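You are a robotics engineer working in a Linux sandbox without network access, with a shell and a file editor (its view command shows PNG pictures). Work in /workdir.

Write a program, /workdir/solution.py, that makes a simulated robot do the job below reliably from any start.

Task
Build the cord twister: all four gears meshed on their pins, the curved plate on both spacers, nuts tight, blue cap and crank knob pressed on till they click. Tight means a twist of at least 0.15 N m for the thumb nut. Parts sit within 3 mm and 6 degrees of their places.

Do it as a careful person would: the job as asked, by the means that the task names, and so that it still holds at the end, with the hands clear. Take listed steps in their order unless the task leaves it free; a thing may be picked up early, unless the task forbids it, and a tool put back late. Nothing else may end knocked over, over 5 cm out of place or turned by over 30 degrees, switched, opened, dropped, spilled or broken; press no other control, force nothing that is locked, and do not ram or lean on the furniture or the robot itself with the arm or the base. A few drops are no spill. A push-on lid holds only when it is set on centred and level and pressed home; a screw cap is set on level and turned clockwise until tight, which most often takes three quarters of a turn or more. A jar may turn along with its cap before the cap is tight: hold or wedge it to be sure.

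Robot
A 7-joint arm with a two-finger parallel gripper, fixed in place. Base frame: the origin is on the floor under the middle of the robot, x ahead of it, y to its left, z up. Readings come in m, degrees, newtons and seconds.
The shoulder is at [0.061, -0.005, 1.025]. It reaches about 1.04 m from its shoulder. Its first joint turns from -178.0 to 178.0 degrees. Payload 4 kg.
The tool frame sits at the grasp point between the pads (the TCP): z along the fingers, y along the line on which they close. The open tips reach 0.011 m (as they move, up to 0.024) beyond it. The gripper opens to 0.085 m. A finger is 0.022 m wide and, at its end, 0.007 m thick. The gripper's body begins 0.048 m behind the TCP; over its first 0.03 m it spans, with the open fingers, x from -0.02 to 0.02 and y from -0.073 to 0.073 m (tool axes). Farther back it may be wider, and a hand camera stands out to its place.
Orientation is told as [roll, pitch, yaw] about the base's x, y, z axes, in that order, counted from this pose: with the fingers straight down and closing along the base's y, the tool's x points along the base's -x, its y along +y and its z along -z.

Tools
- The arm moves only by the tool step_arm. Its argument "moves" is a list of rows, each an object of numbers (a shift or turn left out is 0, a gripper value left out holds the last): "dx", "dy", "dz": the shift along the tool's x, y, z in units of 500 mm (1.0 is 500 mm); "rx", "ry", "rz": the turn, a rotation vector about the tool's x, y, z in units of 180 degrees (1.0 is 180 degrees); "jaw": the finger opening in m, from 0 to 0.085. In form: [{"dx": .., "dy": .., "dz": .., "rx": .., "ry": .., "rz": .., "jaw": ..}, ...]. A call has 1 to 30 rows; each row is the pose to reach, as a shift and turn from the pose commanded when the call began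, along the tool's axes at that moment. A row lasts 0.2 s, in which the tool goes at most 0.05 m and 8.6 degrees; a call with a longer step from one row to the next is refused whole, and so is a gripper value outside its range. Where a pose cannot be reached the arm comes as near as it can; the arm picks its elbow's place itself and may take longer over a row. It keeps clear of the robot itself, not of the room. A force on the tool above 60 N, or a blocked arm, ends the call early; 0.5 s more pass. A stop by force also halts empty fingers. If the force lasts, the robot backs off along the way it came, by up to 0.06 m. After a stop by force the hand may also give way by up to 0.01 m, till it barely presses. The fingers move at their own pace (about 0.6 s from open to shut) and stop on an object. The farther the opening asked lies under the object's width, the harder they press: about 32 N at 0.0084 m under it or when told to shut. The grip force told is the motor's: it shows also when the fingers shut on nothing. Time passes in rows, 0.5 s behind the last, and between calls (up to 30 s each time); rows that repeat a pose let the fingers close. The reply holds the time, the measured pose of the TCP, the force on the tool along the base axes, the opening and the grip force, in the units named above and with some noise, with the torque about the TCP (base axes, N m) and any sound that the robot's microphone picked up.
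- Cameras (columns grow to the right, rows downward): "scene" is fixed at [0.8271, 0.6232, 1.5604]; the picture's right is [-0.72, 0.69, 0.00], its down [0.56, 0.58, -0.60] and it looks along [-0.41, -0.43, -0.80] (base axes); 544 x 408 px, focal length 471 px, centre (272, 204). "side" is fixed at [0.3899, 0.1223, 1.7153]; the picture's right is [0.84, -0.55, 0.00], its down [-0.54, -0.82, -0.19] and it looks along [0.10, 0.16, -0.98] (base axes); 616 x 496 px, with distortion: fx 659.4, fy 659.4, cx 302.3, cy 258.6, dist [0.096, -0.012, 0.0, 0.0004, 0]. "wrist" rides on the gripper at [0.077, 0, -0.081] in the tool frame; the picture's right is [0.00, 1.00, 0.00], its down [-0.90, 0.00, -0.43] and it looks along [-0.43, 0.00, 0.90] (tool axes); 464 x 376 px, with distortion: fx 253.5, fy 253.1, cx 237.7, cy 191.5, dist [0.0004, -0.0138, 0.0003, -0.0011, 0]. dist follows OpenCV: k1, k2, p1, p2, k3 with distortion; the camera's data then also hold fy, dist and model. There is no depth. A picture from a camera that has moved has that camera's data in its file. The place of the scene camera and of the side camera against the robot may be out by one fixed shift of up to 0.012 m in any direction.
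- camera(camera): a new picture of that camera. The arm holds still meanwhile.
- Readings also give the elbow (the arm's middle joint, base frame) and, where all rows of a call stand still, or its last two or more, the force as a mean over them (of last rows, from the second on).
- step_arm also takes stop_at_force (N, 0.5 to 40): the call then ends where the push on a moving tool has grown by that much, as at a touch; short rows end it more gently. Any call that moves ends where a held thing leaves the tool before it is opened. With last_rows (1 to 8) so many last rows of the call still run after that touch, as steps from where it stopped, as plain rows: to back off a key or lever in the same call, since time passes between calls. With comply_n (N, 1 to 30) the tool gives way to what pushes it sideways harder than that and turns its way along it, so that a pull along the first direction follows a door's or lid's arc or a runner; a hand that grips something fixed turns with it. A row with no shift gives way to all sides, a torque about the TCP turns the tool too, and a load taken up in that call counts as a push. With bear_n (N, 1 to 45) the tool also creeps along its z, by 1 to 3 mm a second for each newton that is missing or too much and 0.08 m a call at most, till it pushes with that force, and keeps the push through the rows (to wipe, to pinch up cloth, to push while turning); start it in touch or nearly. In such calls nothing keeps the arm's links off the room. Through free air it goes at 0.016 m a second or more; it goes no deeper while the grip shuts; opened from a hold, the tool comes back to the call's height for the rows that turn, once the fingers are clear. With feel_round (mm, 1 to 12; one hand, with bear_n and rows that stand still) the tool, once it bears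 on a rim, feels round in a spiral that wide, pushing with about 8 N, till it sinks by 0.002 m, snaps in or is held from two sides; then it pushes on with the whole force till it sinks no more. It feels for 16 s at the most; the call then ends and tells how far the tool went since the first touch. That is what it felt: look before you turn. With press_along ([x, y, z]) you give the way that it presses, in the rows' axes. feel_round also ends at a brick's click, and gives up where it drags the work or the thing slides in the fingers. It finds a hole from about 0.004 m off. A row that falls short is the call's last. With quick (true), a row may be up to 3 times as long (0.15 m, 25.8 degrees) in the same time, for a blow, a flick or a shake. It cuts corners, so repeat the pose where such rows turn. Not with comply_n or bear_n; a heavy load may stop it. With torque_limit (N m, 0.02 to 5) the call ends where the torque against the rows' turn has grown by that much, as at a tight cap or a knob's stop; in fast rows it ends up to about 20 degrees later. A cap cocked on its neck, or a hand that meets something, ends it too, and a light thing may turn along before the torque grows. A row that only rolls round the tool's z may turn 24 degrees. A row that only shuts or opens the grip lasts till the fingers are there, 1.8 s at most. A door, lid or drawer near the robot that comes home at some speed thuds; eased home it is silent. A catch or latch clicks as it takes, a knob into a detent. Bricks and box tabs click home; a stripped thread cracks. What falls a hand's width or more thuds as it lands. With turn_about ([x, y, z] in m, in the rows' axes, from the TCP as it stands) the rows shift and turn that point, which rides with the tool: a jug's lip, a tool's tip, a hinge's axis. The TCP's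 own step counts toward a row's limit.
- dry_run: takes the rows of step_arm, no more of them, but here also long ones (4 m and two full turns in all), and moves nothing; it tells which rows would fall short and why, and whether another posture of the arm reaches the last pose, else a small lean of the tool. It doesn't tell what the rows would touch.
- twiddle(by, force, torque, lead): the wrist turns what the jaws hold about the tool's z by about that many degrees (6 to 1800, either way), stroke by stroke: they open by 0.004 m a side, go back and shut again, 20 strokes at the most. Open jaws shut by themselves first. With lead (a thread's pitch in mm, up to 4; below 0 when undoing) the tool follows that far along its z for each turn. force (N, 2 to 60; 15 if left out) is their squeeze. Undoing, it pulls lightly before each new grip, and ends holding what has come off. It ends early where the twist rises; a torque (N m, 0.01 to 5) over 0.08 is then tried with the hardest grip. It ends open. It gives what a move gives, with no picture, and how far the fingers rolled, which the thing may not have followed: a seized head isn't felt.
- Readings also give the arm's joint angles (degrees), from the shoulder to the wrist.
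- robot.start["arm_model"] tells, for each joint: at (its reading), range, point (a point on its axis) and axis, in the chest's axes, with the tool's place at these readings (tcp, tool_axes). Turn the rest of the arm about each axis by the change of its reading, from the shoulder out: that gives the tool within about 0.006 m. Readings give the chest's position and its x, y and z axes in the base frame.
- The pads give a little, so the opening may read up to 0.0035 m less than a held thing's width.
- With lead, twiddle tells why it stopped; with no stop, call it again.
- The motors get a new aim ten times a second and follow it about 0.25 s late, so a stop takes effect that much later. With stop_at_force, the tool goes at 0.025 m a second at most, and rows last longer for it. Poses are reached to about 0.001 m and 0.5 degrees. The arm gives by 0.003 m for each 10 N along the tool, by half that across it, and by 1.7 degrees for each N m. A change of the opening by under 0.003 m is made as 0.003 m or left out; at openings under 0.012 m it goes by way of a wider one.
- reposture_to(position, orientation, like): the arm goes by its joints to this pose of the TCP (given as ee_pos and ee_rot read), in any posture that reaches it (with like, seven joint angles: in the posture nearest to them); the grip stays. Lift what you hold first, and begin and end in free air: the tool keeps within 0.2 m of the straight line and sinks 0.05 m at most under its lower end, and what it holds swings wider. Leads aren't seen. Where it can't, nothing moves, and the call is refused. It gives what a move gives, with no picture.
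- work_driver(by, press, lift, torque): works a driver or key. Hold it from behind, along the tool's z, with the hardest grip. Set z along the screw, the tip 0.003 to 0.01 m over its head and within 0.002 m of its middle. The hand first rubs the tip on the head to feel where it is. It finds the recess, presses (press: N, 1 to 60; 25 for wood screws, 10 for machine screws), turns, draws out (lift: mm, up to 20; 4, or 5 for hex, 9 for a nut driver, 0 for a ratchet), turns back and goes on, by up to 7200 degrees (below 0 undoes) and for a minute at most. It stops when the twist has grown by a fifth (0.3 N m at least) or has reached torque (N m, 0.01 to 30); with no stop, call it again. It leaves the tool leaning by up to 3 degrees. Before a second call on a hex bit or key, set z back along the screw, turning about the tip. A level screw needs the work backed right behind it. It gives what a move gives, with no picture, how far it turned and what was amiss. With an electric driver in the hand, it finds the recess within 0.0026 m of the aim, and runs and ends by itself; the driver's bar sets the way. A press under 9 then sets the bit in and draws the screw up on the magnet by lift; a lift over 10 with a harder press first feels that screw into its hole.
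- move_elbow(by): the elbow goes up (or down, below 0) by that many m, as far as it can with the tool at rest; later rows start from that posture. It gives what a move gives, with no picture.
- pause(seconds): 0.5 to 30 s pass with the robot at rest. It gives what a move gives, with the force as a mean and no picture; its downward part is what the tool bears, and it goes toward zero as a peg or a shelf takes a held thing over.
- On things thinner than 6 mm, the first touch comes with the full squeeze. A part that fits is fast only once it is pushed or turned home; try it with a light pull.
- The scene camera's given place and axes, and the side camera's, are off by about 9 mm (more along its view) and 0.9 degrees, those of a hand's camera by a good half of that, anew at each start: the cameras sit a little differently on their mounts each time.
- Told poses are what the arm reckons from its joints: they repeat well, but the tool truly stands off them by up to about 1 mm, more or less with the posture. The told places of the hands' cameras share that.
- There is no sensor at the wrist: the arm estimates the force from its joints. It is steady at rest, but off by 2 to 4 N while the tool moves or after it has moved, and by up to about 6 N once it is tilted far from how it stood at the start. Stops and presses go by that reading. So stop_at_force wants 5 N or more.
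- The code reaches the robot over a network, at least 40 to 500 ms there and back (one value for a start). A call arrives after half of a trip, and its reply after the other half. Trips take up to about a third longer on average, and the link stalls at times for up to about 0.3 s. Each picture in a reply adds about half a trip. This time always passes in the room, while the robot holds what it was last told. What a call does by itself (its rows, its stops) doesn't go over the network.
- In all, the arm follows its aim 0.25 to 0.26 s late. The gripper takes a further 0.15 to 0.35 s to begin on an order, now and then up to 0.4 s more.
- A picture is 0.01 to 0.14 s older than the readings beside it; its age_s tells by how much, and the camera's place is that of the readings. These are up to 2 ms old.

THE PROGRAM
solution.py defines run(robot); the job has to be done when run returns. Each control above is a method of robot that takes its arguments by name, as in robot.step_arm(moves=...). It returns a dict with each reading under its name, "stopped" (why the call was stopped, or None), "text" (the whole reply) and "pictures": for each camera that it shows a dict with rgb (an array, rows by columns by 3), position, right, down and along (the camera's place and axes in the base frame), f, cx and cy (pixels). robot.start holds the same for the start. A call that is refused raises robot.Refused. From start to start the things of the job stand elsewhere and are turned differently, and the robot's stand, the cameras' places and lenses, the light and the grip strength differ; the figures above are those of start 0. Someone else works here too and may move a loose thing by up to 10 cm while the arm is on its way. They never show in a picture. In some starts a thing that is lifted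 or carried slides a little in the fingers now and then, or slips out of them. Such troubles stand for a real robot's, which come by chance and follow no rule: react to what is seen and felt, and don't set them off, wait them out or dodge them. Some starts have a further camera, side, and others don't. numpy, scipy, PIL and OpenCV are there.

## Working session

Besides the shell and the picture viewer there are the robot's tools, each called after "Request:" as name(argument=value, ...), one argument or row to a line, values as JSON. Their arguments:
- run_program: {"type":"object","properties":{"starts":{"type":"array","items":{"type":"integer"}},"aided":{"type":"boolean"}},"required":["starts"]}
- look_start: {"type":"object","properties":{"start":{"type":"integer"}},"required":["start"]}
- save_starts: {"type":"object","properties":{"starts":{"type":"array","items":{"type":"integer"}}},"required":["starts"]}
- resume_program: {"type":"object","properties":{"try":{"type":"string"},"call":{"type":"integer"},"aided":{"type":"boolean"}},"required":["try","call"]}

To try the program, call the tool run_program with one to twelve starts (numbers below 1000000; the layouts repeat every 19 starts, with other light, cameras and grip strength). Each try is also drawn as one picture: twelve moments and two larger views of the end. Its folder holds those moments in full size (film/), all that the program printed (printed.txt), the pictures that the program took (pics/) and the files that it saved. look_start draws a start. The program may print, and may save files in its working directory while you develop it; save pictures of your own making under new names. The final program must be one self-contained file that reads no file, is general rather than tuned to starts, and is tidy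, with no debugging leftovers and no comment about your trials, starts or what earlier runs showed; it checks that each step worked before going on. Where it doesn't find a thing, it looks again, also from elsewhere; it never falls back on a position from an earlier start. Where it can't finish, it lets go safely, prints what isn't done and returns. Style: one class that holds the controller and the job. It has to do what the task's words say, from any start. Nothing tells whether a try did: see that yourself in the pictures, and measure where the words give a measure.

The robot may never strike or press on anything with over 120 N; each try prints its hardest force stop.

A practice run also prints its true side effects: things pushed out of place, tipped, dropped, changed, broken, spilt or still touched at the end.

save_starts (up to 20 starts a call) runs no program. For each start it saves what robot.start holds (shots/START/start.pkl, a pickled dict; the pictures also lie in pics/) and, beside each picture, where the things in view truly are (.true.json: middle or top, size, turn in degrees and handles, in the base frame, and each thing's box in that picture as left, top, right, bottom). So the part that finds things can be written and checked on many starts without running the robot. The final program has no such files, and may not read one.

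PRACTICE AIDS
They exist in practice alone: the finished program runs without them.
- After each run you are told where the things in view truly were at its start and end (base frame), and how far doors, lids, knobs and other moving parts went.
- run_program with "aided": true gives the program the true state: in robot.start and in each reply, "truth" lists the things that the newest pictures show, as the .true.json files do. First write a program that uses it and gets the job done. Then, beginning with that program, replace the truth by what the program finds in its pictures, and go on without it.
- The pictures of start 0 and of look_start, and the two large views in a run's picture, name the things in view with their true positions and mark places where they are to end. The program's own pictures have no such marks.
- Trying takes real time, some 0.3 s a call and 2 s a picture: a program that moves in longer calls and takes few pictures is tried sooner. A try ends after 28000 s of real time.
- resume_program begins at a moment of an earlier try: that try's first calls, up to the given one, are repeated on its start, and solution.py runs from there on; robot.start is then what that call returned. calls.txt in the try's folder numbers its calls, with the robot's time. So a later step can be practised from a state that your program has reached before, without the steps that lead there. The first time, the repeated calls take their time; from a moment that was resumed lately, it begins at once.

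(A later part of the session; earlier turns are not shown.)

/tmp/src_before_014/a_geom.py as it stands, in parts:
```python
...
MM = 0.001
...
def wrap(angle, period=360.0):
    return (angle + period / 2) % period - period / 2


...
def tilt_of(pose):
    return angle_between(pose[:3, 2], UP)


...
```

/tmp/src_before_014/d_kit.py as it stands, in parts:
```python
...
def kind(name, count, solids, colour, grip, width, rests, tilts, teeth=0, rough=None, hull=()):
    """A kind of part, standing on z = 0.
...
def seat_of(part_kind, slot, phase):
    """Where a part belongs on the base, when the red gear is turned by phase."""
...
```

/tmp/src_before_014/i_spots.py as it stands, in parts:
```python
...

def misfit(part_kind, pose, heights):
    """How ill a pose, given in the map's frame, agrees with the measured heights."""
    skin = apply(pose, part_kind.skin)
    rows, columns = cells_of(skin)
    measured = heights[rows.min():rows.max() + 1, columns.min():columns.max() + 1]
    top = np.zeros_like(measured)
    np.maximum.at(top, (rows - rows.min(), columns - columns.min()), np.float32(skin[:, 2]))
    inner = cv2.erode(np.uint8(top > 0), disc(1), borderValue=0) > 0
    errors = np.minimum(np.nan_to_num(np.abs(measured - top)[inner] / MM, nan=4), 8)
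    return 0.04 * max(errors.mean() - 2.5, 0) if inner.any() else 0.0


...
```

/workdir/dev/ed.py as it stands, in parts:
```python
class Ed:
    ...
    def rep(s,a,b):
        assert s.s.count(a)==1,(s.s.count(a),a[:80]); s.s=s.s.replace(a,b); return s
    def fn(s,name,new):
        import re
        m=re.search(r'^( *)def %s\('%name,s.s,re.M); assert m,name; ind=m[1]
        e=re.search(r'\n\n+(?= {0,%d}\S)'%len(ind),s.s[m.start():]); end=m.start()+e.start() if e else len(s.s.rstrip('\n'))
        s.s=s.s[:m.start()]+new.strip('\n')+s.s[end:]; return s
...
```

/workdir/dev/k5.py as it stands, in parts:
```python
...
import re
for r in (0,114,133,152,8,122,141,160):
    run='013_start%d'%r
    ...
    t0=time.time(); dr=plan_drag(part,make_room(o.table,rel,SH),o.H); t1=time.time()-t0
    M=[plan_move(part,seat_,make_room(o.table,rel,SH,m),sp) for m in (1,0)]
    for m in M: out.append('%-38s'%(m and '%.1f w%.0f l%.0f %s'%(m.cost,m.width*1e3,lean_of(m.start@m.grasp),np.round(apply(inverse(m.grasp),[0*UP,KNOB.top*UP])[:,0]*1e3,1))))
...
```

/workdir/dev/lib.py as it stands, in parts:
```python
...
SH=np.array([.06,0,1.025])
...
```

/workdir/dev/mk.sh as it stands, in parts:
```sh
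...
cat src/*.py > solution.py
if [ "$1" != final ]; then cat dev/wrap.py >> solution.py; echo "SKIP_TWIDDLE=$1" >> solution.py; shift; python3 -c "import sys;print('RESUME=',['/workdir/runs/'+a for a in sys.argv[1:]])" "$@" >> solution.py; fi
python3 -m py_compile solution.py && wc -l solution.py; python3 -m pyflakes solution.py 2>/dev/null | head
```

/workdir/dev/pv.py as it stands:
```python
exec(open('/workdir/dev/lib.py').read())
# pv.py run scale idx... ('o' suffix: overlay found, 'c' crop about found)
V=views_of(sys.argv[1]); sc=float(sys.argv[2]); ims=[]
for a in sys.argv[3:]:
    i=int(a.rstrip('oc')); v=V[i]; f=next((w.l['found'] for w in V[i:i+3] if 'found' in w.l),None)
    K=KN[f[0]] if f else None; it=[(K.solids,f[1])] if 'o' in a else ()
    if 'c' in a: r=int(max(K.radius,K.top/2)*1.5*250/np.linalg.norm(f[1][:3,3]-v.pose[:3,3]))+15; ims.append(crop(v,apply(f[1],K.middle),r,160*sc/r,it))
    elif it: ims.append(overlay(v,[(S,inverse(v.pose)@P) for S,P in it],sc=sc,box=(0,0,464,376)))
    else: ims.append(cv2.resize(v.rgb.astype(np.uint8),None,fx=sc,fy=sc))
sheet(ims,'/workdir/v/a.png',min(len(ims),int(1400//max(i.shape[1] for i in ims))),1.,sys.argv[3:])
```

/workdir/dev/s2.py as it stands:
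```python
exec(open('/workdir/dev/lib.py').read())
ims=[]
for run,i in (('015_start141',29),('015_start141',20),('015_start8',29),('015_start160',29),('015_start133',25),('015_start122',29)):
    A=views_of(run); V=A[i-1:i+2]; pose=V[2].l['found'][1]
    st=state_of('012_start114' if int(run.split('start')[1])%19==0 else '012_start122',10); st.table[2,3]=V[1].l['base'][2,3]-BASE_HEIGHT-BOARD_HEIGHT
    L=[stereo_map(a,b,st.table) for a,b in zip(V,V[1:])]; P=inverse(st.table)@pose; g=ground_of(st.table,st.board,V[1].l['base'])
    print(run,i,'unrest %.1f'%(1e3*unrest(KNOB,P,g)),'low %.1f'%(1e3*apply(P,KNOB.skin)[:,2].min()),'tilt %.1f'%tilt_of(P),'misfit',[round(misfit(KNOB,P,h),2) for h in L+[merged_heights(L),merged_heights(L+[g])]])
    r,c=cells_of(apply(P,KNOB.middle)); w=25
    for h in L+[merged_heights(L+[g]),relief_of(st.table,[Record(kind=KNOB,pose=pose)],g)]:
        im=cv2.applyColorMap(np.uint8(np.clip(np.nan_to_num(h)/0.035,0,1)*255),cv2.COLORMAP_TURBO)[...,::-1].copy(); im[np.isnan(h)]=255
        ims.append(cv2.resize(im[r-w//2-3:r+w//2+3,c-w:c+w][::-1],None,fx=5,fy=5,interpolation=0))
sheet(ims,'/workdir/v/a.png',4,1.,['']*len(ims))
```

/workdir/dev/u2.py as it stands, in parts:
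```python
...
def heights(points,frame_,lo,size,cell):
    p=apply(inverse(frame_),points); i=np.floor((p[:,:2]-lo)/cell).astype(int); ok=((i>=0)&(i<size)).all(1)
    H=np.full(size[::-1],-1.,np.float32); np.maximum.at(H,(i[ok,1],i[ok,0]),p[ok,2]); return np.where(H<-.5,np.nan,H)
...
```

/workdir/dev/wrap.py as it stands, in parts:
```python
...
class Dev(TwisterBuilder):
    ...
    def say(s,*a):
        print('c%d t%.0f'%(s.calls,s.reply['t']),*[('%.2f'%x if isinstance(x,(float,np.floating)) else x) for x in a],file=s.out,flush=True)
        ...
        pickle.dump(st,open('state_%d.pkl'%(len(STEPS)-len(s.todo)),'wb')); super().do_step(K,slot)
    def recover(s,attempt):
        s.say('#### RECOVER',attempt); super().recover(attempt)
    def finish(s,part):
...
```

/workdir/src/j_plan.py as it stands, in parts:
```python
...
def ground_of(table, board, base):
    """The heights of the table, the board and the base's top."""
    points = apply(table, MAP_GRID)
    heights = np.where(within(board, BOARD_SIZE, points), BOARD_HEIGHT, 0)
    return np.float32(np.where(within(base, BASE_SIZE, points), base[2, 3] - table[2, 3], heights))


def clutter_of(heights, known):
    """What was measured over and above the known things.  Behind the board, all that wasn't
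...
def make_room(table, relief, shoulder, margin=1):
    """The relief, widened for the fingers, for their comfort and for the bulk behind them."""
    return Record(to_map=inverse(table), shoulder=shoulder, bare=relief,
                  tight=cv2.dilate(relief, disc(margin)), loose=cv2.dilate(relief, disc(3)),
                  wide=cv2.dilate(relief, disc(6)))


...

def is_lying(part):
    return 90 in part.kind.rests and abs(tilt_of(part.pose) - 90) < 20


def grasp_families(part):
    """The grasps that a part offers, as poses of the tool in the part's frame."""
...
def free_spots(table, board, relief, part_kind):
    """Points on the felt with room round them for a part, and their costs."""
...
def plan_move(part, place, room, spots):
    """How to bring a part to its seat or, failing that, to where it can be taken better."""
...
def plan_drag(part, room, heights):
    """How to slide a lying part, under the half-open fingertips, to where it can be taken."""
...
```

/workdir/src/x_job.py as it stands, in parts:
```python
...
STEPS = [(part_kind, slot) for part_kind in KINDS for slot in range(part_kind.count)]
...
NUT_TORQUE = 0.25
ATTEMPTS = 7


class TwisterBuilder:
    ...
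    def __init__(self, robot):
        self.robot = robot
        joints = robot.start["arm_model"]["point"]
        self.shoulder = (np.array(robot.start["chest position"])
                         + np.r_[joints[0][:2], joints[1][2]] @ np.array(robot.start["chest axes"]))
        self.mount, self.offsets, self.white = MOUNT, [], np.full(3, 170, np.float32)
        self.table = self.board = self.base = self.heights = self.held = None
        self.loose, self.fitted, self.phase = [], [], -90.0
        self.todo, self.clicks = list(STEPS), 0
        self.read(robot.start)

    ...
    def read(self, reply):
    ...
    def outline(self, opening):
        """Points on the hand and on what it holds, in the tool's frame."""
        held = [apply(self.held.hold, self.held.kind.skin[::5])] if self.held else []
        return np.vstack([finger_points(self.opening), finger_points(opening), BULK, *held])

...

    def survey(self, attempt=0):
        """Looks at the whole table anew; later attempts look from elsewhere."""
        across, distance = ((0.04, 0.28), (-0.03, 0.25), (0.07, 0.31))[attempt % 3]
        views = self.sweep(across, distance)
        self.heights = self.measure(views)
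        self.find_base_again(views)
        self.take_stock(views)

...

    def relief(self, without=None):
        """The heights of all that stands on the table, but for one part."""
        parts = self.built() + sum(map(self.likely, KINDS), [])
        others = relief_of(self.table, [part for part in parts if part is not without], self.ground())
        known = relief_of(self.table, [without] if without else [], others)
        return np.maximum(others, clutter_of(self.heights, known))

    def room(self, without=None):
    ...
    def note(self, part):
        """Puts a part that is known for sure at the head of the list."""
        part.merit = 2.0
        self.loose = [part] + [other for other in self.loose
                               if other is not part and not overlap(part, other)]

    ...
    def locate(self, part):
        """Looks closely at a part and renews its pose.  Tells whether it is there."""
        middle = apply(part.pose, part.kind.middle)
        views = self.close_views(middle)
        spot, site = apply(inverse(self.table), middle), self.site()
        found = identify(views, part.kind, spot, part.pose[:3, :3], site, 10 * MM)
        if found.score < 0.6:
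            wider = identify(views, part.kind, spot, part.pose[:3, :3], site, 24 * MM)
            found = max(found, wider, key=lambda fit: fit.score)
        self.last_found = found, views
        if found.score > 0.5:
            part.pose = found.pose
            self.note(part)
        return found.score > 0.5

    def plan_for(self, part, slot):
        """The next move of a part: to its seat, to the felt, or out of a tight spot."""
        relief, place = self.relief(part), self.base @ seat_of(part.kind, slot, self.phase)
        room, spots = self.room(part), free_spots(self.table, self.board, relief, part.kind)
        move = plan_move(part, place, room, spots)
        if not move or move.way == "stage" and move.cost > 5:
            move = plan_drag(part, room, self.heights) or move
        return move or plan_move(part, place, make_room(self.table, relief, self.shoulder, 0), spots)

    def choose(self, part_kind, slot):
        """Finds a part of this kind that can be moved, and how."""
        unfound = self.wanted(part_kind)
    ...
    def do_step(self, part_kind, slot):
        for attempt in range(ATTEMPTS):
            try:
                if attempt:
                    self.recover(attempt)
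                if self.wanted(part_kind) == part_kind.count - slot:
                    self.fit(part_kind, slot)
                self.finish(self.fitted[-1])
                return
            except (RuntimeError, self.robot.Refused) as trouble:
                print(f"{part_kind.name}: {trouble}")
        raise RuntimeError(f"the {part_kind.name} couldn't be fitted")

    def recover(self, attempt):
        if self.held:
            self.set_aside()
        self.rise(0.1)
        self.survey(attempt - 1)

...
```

View /workdir/v/a.png

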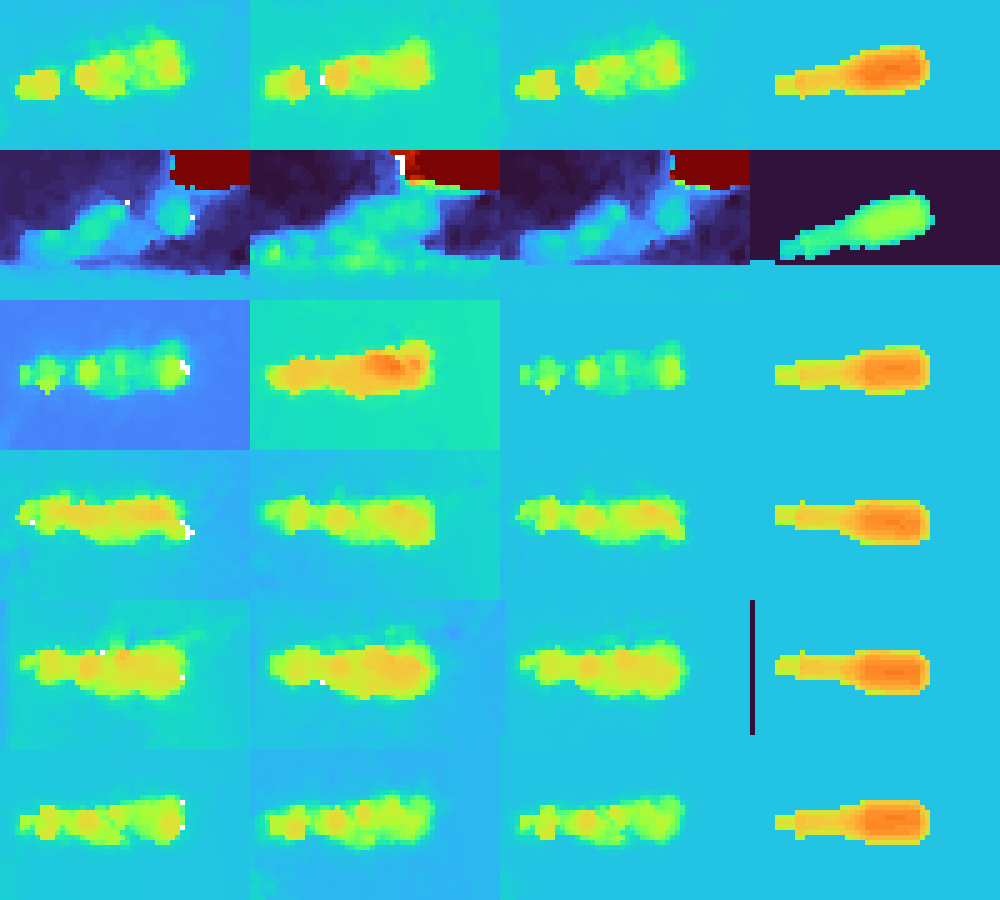

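```bash
cd /workdir && export OMP_NUM_THREADS=1; cat dev/w1.py; echo ----; cat dev/w3.py; echo ---; cat dev/u9.py; echo ---; cat dev/u10.py; nproc; free -g | head -2
```

```text
# builds a test set of LOCATE events
exec(open('/workdir/dev/lib.py').read())
import re
for run in sys.argv[1:]:
    V=views_of(run); st=state_of(run,0); out=[]
    for line in open(f'runs/{run}/log.txt'):
        m=re.search(r'LOCATE p(\d+)',line)
        if not m: continue
        i=int(m[1]); W=V[i-1:i+2]; K=KN[W[2].l['found'][0]]; f=W[2].l['found'][1]
        L=[stereo_map(a,b,st.table) for a,b in zip(W,W[1:])]; H=median_map(L)
        T=[t for t in W[1].l['truth'] or [] if 'centre' in t and kind_of(t['name']) is K]
        c=apply(f,K.middle); t=min(T,key=lambda t:np.linalg.norm(c-t['centre'])) if T else None
        # aim of the views: on the sight line of the middle view
        o,dv=W[1].pose[:3,3],W[1].hand[:3,:3]@SIGHT_LINE; aim=o+dv*(c[2]-o[2])/dv[2]
        base=W[1].l["base"]; W=[Record(**{**vars(w),"l":None,"rgb":w.rgb.astype(np.uint8),"cover":w.cover.astype(np.uint8)}) for w in W]
        out.append(dict(run=run,i=i,W=W,K=K.name,found=f,H=H.astype(np.float16),t=t,aim=aim,table=st.table,board=st.board,base=base))
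    pickle.dump(out,open(f'dev/loc_{run}.pkl','wb')); print(run,len(out))
----
exec(open('/workdir/dev/w2.py').read().split("if __name__")[0])
S={}; t0=time.time(); n=0; slack=float(sys.argv[1])*MM
for pat in sys.argv[2:]:
  for e in events(pat):
    site=Record(table=e.table,ground=ground_of(e.table,e.board,e.base),heights=e.H); n+=1
    p=identify(e.W,e.K,apply(inverse(e.table),e.aim),e.found[:3,:3],site,slack); er,dt=error(e,p.pose); e0,d0=error(e,e.found)
    near=e.t is not None and np.linalg.norm((e.aim-e.t['centre'])[:2])<.03
    S.setdefault((e.K.name[-6:],'ok' if er<3 and dt<8 else 'MISSED' if near else 'false'),[]).append('%02d'%(p.score*100)+('' if er<3 and dt<8 or not near else '(%s p%d e%.0f t%.0f aim%.0f)'%(e.run[9:],e.i,er,dt,1000*np.linalg.norm((e.aim-e.t['centre'])[:2]))))
for k in sorted(S): print(k,' '.join(S[k]))
print('%.1f s each'%((time.time()-t0)/n))
---
exec(open('/workdir/dev/lib.py').read())
for n in map(int,sys.argv[1:]):
    d=mapped(n); c=np.load(f'dev/col_{n}.npz'); tint=np.nan_to_num(tints(c['C'],c['white']),nan=9); t0=time.time()
    for v in d.V: v.white=c['white']
    ground=np.float32(c['ground']); ground[within(d.base,BASE_SIZE,apply(d.table,MAP_GRID))]=BOARD_HEIGHT+BASE_HEIGHT
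    rise=np.nan_to_num(d.H)-ground; rise[within(d.base,BASE_SIZE,apply(d.table,MAP_GRID),2*MM)]=0
    res=[]; outside=(np.abs(apply(inverse(d.board)@d.table,MAP_GRID)[...,:2])-BOARD_SIZE/2).max(-1); doubt=np.clip((outside-.09)*8,0,.4)
    for K in KINDS:
        T=[t for t in d.T if kind_of(t['name']) is K]
        for sc,p,R in likely_spots(K,likeness(c['C'],c['white'],K),rise,doubt,K.count+2):
            w=apply(d.table,p+.01*UP); W=best_views(d.S,w)
            if len(W)<2 or sc<.15: continue
            part=identify(W,K,p,d.table[:3,:3]@R,Record(table=d.table,ground=ground,heights=d.H),12*MM)
            ctr=apply(part.pose,[0,.0254,.003] if K is PLATE else [0,0,K.top/2]); t=min(T,key=lambda t:np.linalg.norm(ctr-t['centre']))
            res.append((K.name,sc,part.score,(ctr-t['centre'])*1000,tilt_of(part.pose),t['tilt'],part.pose,wrap(heading(part.pose[:3,0])-t['yaw'])))
    pickle.dump(res,open(f'dev/det_{n}.pkl','wb')); print(n,'%.0fs'%(time.time()-t0),end=' ')
---
exec(open('/workdir/dev/lib.py').read())
for K in KINDS:
    T=[];F=[];B=[]
    for n in range(19):
        k=0
        for nm,sc,ps,e,ti,tt,P,dy in pickle.load(open(f'dev/det_{n}.pkl','rb')):
            if nm!=K.name: continue
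            e=np.linalg.norm(e)
            if K is SPACER: tt=min(tt,180-tt); ti=min(ti,180-ti)
            if e>20: F.append((sc+ps,'%d:%02d/%02d'%(n,sc*100,ps*100)))
            else:
                T.append((sc+ps,'%d:%02d/%02d'%(n,sc*100,ps*100))); k+=1
                if e>3 or abs(ti-tt)>8 or K in(RED_GEAR,PLATE) and abs(dy)>2: B.append('%d:e%d t%d:%d y%d'%(n,e,ti,tt,dy))
        if k!=K.count: B.append('%d:COUNT%d'%(n,k))
    print(K.name,'| true low',*[t[1] for t in sorted(T)[:5]],'| false high',*[t[1] for t in sorted(F)[::-1][:4]],'|',*B)
1
               total        used        free      shared  buff/cache   available
Mem:               3           0           3           0           0           3
```

```bash
cd /workdir && export OMP_NUM_THREADS=1; cat > /tmp/e4.py <<'EOF'
exec(open('/workdir/dev/ed.py').read())
with Ed('src/i_spots.py') as e:
    e.rep('''    """How ill a pose, given in the map's frame, agrees with the measured heights."""''',
'''    """How ill a pose, given in the map's frame, agrees with the measured heights.  A smooth
    round back is measured too low, nearer to the height of its outline."""''')
    e.rep('''    errors = np.minimum(np.nan_to_num(np.abs(measured - top)[inner] / MM, nan=4), 8)
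''','''    slack = 4 * MM if is_lying(Record(kind=part_kind, pose=pose)) else 0
    errors = np.maximum(measured - top, top - slack - measured)[inner] / MM
    errors = np.clip(np.nan_to_num(errors, nan=4), 0, 8)
''')
    e.rep('''def misfit(part_kind, pose, heights):''','''def is_lying(part):
    return 90 in part.kind.rests and abs(tilt_of(part.pose) - 90) < 20


def misfit(part_kind, pose, heights):''')
with Ed('src/j_plan.py') as e:
    e.rep('''def is_lying(part):
    return 90 in part.kind.rests and abs(tilt_of(part.pose) - 90) < 20


''','')
EOF
python3 /tmp/e4.py; python3 dev/s2.py; cat dev/w2.py | head -20; time python3 dev/w3.py 10 '011_*' '012_*'
```

```text
015_start141 29 unrest 0.0 low 10.0 tilt 90.0 misfit [np.float32(0.03), 0.0, np.float32(0.02), np.float32(0.04)]
015_start141 20 unrest 0.0 low 1.1 tilt 90.0 misfit [np.float32(0.01), 0.0, 0.0, np.float32(0.01)]
015_start8 29 unrest 0.0 low 9.1 tilt 90.0 misfit [np.float32(0.12), 0.0, 0.0, np.float32(0.12)]
015_start160 29 unrest 0.0 low 9.4 tilt 90.0 misfit [0.0, 0.0, 0.0, 0.0]
015_start133 25 unrest 0.0 low 9.7 tilt 90.0 misfit [0.0, 0.0, 0.0, 0.0]
015_start122 29 unrest 0.0 low 9.6 tilt 90.0 misfit [0.0, np.float32(0.0), 0.0, np.float32(0.02)]
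exec(open('/workdir/dev/lib.py').read())
def events(pat='*'):
    for f in sorted(glob.glob(f'/workdir/dev/loc_{pat}.pkl')):
        for e in pickle.load(open(f,'rb')):
            e=Record(**e); e.K=KN[e.K]; e.H=np.float32(e.H)
            for w in e.W: w.rgb=np.float32(w.rgb); w.cover=np.float32(w.cover)
            yield e
def error(e,pose):
    if e.t is None: return 999,0
    K=e.K; c=apply(pose,[0,.0254,.003] if K is PLATE else [0,0,K.top/2]); dt=abs(tilt_of(pose)-e.t['tilt'])
    if K is SPACER: dt=min(dt,abs(180-tilt_of(pose)-e.t['tilt']))
    return np.linalg.norm(c-e.t['centre'])*1000,dt
if __name__=='__main__':
  S={}
  for e in events():
    ground=ground_of(e.table,e.board,e.base); top=relief_of(e.table,[Record(kind=e.K,pose=e.found)]); top=cv2.morphologyEx(top,cv2.MORPH_CLOSE,np.ones((2,2)))
    inner=cv2.erode(np.uint8(top>0),disc(1))>0; ring=(cv2.dilate(np.uint8(top>0),disc(5))>0)&~(cv2.dilate(np.uint8(top>0),disc(2))>0)
    d=(e.H-top)[inner]; ok=np.isfinite(d); er,dt=error(e,e.found); r=(e.H-ground)[ring]
    S.setdefault((e.K.name[-6:],er<3 and dt<8),[]).append('%.1f/%.1f/%02d'%(np.mean(np.minimum(np.abs(d[ok]),.008))*1000,np.median(d[ok])*1000,100*np.mean(r>.004)))
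  for k in sorted(S): print(k,' '.join(S[k]))
(' plate', 'ok') 69 51 84 78 81 77 88 69 90 85 84
('d gear', 'ok') 70 79 73 74 69 55 78 75 89 87 89 73
('k gear', 'false') -9 23
('k gear', 'ok') 70 65 68 75 80 70 75 76 73 78 82 74 62 73 76 68 88 79 82 73 85 80 77 77 75 78 73 73
('k knob', 'MISSED') -9(5 p216 e52 t90 aim26) 02(5 p266 e39 t90 aim28) 04(5 p282 e31 t90 aim25) 14(5 p307 e43 t90 aim24)
('k knob', 'false') 30 05 -23 24 08 16 36 10 -17 -6 22 -6 22 21 -9 22 24 35 25
('k knob', 'ok') 72 77 76 77 86 65 64 68 72 70 66 71 69 69 85 89 92 92 79 75 88 75 75 77 88
('mb nut', 'MISSED') 32(1 p107 e11 t42 aim16) 29(1 p126 e8 t42 aim22) 42(1 p142 e7 t42 aim16) 31(1 p158 e7 t42 aim21) 20(1 p161 e18 t90 aim3) 15(1 p186 e15 t90 aim7) 31(5 p118 e8 t52 aim15) 28(5 p134 e6 t38 aim17)
('mb nut', 'false') 14
('mb nut', 'ok') 67 69 65 62 62 64 61 64 79 82 82 82 72 78 80 79 74 90 90 86 85 83 80 80 76
('spacer', 'MISSED') 54(127 p86 e5 t0 aim3)
('spacer', 'ok') 81 82 94 94 94 92 94 96 81 80 89 91 96 97 94 94 95 98 99 78 85 62 62 60 92
('ub cap', 'ok') 93 96 91 83 92 90 89 94 60 78
0.8 s each
real	2m12.248s
user	2m11.457s
sys	0m0.525s
```

```bash
cd /workdir && export OMP_NUM_THREADS=1; sed -i "s/^for r in (0,114,133,152,8,122,141,160):/for r in (0,114,133,152,8,122,141,160) if len(sys.argv)<2 else ():/" dev/k5.py; sed -i "s/^ims=\[\]/if len(sys.argv)>1: C=[(sys.argv[1],int(i),scene13(sys.argv[1],int(i))) for i in sys.argv[2:]]\nims=[]/" dev/k5.py; python3 dev/k5.py 015_start152 20 36 52 68; cp v/a.png v/b.png; python3 dev/pv.py 015_start152 1 19 20 21
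```

```text
015_start152 20 None                                   None                                   None
015_start152 36 None                                   None                                   None
015_start152 52 None                                   None                                   None
015_start152 68 None                                   None                                   None
```

View /workdir/v/b.png

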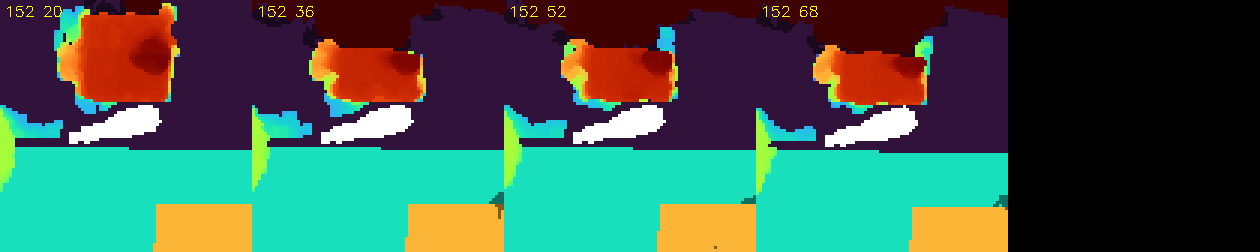

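View /workdir/v/a.png

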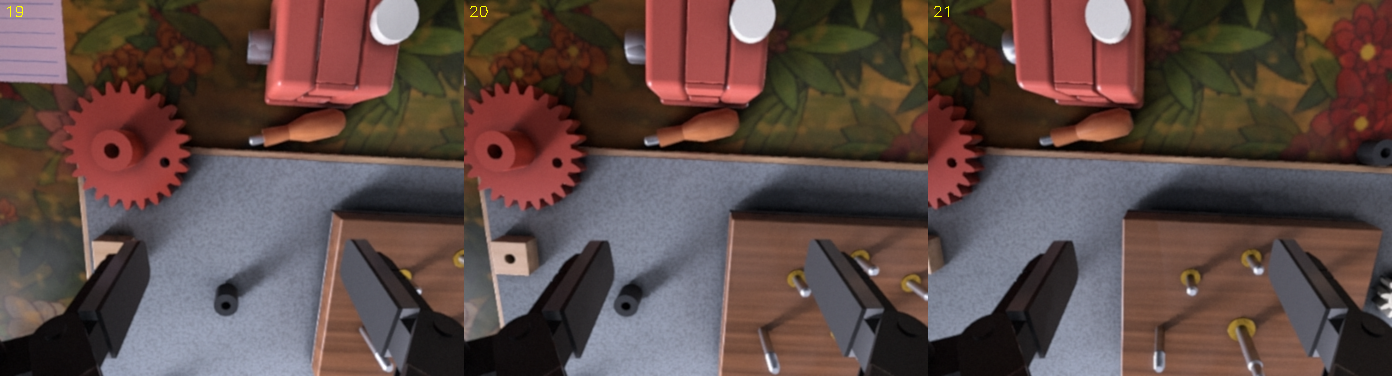

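```bash
cd /workdir && export OMP_NUM_THREADS=1; cat > /tmp/e5.py <<'EOF'
exec(open('/workdir/dev/ed.py').read())
with Ed('src/x_job.py') as e:
    e.rep('''    def relief(self, without=None):
        """The heights of all that stands on the table, but for one part."""''','''    def relief(self, without=None, least=0.0):
        """The heights of all that stands on the table, but for one part and for unknown things
        lower than least."""''')
    e.rep('''        return np.maximum(others, clutter_of(self.heights, known))
''','''        clutter = clutter_of(self.heights, known)
        return np.maximum(others, clutter * (clutter > least))
''')
    e.fn('plan_for','''    def plan_for(self, part, slot):
        """The next move of a part: to its seat, to the felt, or out of a tight spot.  Failing
        these, the fingers may go closer to things and feel their way."""
        room, place = self.room(part), self.base @ seat_of(part.kind, slot, self.phase)
        spots = free_spots(self.table, self.board, room.bare, part.kind)
        move = plan_move(part, place, room, spots)
        if not move or move.way == "stage" and move.cost > 5:
            move = plan_drag(part, room, self.heights) or move
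        snug = make_room(self.table, self.relief(part, 14 * MM), self.shoulder, 0)
        return move or plan_move(part, place, snug, spots)
''')
    e.rep('''        if found.score > 0.5:
            part.pose = found.pose
            self.note(part)
        return found.score > 0.5
''','''        there = found.score > max(0.54 - 0.04 * self.attempt - 0.06 * (part.merit >= SURE), 0.4)
        if there:
            part.pose = found.pose
            self.note(part)
        return there
''')
    e.rep('part.merit = 2.0','part.merit = SURE')
    e.rep('ATTEMPTS = 7\n','ATTEMPTS = 7\nSURE = 2.0\n')
    e.rep('self.todo, self.clicks = list(STEPS), 0','self.todo, self.attempt, self.clicks = list(STEPS), 0, 0')
    e.rep('''        for attempt in range(ATTEMPTS):
            try:
                if attempt:
                    self.recover(attempt)''','''        for self.attempt in range(ATTEMPTS):
            try:
                if self.attempt:
                    self.recover()''')
    e.rep('''    def recover(self, attempt):''','''    def recover(self):''')
    e.rep('self.survey(attempt - 1)','self.survey()')
    e.rep('''    def survey(self, attempt=0):''','''    def survey(self):''')
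    e.rep('((0.04, 0.28), (-0.03, 0.25), (0.07, 0.31))[attempt % 3]','((0.07, 0.31), (0.04, 0.28), (-0.03, 0.25))[self.attempt % 3]')
s=open('dev/wrap.py').read()
s=s.replace("""    def recover(s,attempt):
        s.say('#### RECOVER',attempt); super().recover(attempt)""","""    def recover(s):
        s.say('#### RECOVER',s.attempt); super().recover()""")
open('dev/wrap.py','w').write(s)
s=open('dev/k5.py').read().replace("make_room(o.table,rel,SH,m),sp)","make_room(o.table,rel if m else np.where(rel>np.maximum(.014,G),rel,G),SH,m),sp)").replace("out=[]","out=[]; G=ground_of(o.table,o.board,o.base)"); open('dev/k5.py','w').write(s)
EOF
python3 /tmp/e5.py; python3 dev/k5.py 015_start152 20 36 52 68; dev/mk.sh 0; python3 dev/fake.py 3 | tail -5; python3 dev/fake.py 8 0.02| tail -12
```

```text
015_start152 20 None                                   6.4 w60 l6 [-7.3  9.3]                 None
015_start152 36 None                                   5.7 w60 l0 [-5.2  3.2]                 None
015_start152 52 None                                   6.5 w60 l6 [-7.3  9.3]                 None
015_start152 68 None                                   6.5 w60 l6 [-7.3  9.3]                 None
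2201 solution.py
The cord twister is built.
real 13.841302156448364
white hook gear: the hand was stopped on its way
white hook gear: the hand was stopped on its way
black spacer: the hand was stopped on its way
blue hub cap: the hand was stopped on its way
blue hub cap: the hand was stopped on its way
blue hub cap: the hand was stopped on its way
blue hub cap: the hand was stopped on its way
blue hub cap: the hand was stopped on its way
crank knob: the hand was stopped on its way
crank knob: the hand was stopped on its way
The cord twister is built.
real 20.18971848487854
```

```bash
cd /workdir && for r in runs/012_start* runs/011_start* runs/015*; do echo $r $(stat -c %y $r/state_0.pkl 2>/dev/null| cut -c12-19) $(stat -c %y $r/log.txt | cut -c12-19) $(tail -1 $r/log.txt | cut -c1-40); done; grep -h twiddle runs/0*/calls.txt | head -12
```

```text
runs/012_start114 07:48:13 08:07:04 c615 t794 END real 1274
runs/012_start115 07:47:20 08:06:59 c600 t774 END real 1305
runs/012_start116 07:48:19 08:06:19 c472 t818 END real 1223
runs/012_start118 07:46:40 08:05:57 c472 t816 END real 1287
runs/012_start120 07:46:16 08:01:25 c442 t630 END real 1011
runs/012_start121 07:48:16 08:07:11 c489 t789 END real 1275
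runs/012_start122 07:47:27 08:09:12 c672 t926 END real 1441
runs/012_start123 07:47:24 08:06:55 c544 t797 END real 1301
runs/012_start124 07:46:09 08:01:24 c455 t588 END real 1013
runs/012_start125 07:46:39 08:08:01 c542 t870 END real 1409
runs/012_start127 07:48:15 08:08:03 c572 t839 END real 1327
runs/012_start128 07:47:36 08:05:59 c446 t753 END real 1249
runs/011_start1 07:05:30 07:21:24 c596 t718 END real 1040
runs/011_start12 07:05:33 07:25:33 c660 t890 END real 1287
runs/011_start3 07:05:20 07:21:38 c518 t636 END real 1050
runs/011_start5 07:05:27 07:29:56 c891 t1071 END real 1553
runs/015_start0 09:04:11 c67 t111 LOCATE p25 crank knob 0.75 meri
runs/015_start114 09:04:03 c68 t102 LOCATE p25 crank knob 0.67 meri
runs/015_start122 09:04:51 c85 t145 LOCATE p29 crank knob 0.73 meri
runs/015_start133 09:03:37 c67 t112 LOCATE p25 crank knob 0.57 meri
runs/015_start141 09:07:14 c145 t246 STOCK acer:67/88@389,394 acer:
runs/015_start152 09:07:50 c170 t272 STOCK cap:77/89@295,455 acer:
runs/015_start160 09:04:47 c84 t164 LOCATE p29 crank knob 0.55 meri
runs/015_start8 09:04:50 c84 t136 LOCATE p29 crank knob 0.54 meri
146 273.2 s twiddle
167 372.8 s twiddle
76 173.9 s twiddle
78 246.7 s twiddle
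80 289.7 s twiddle
```

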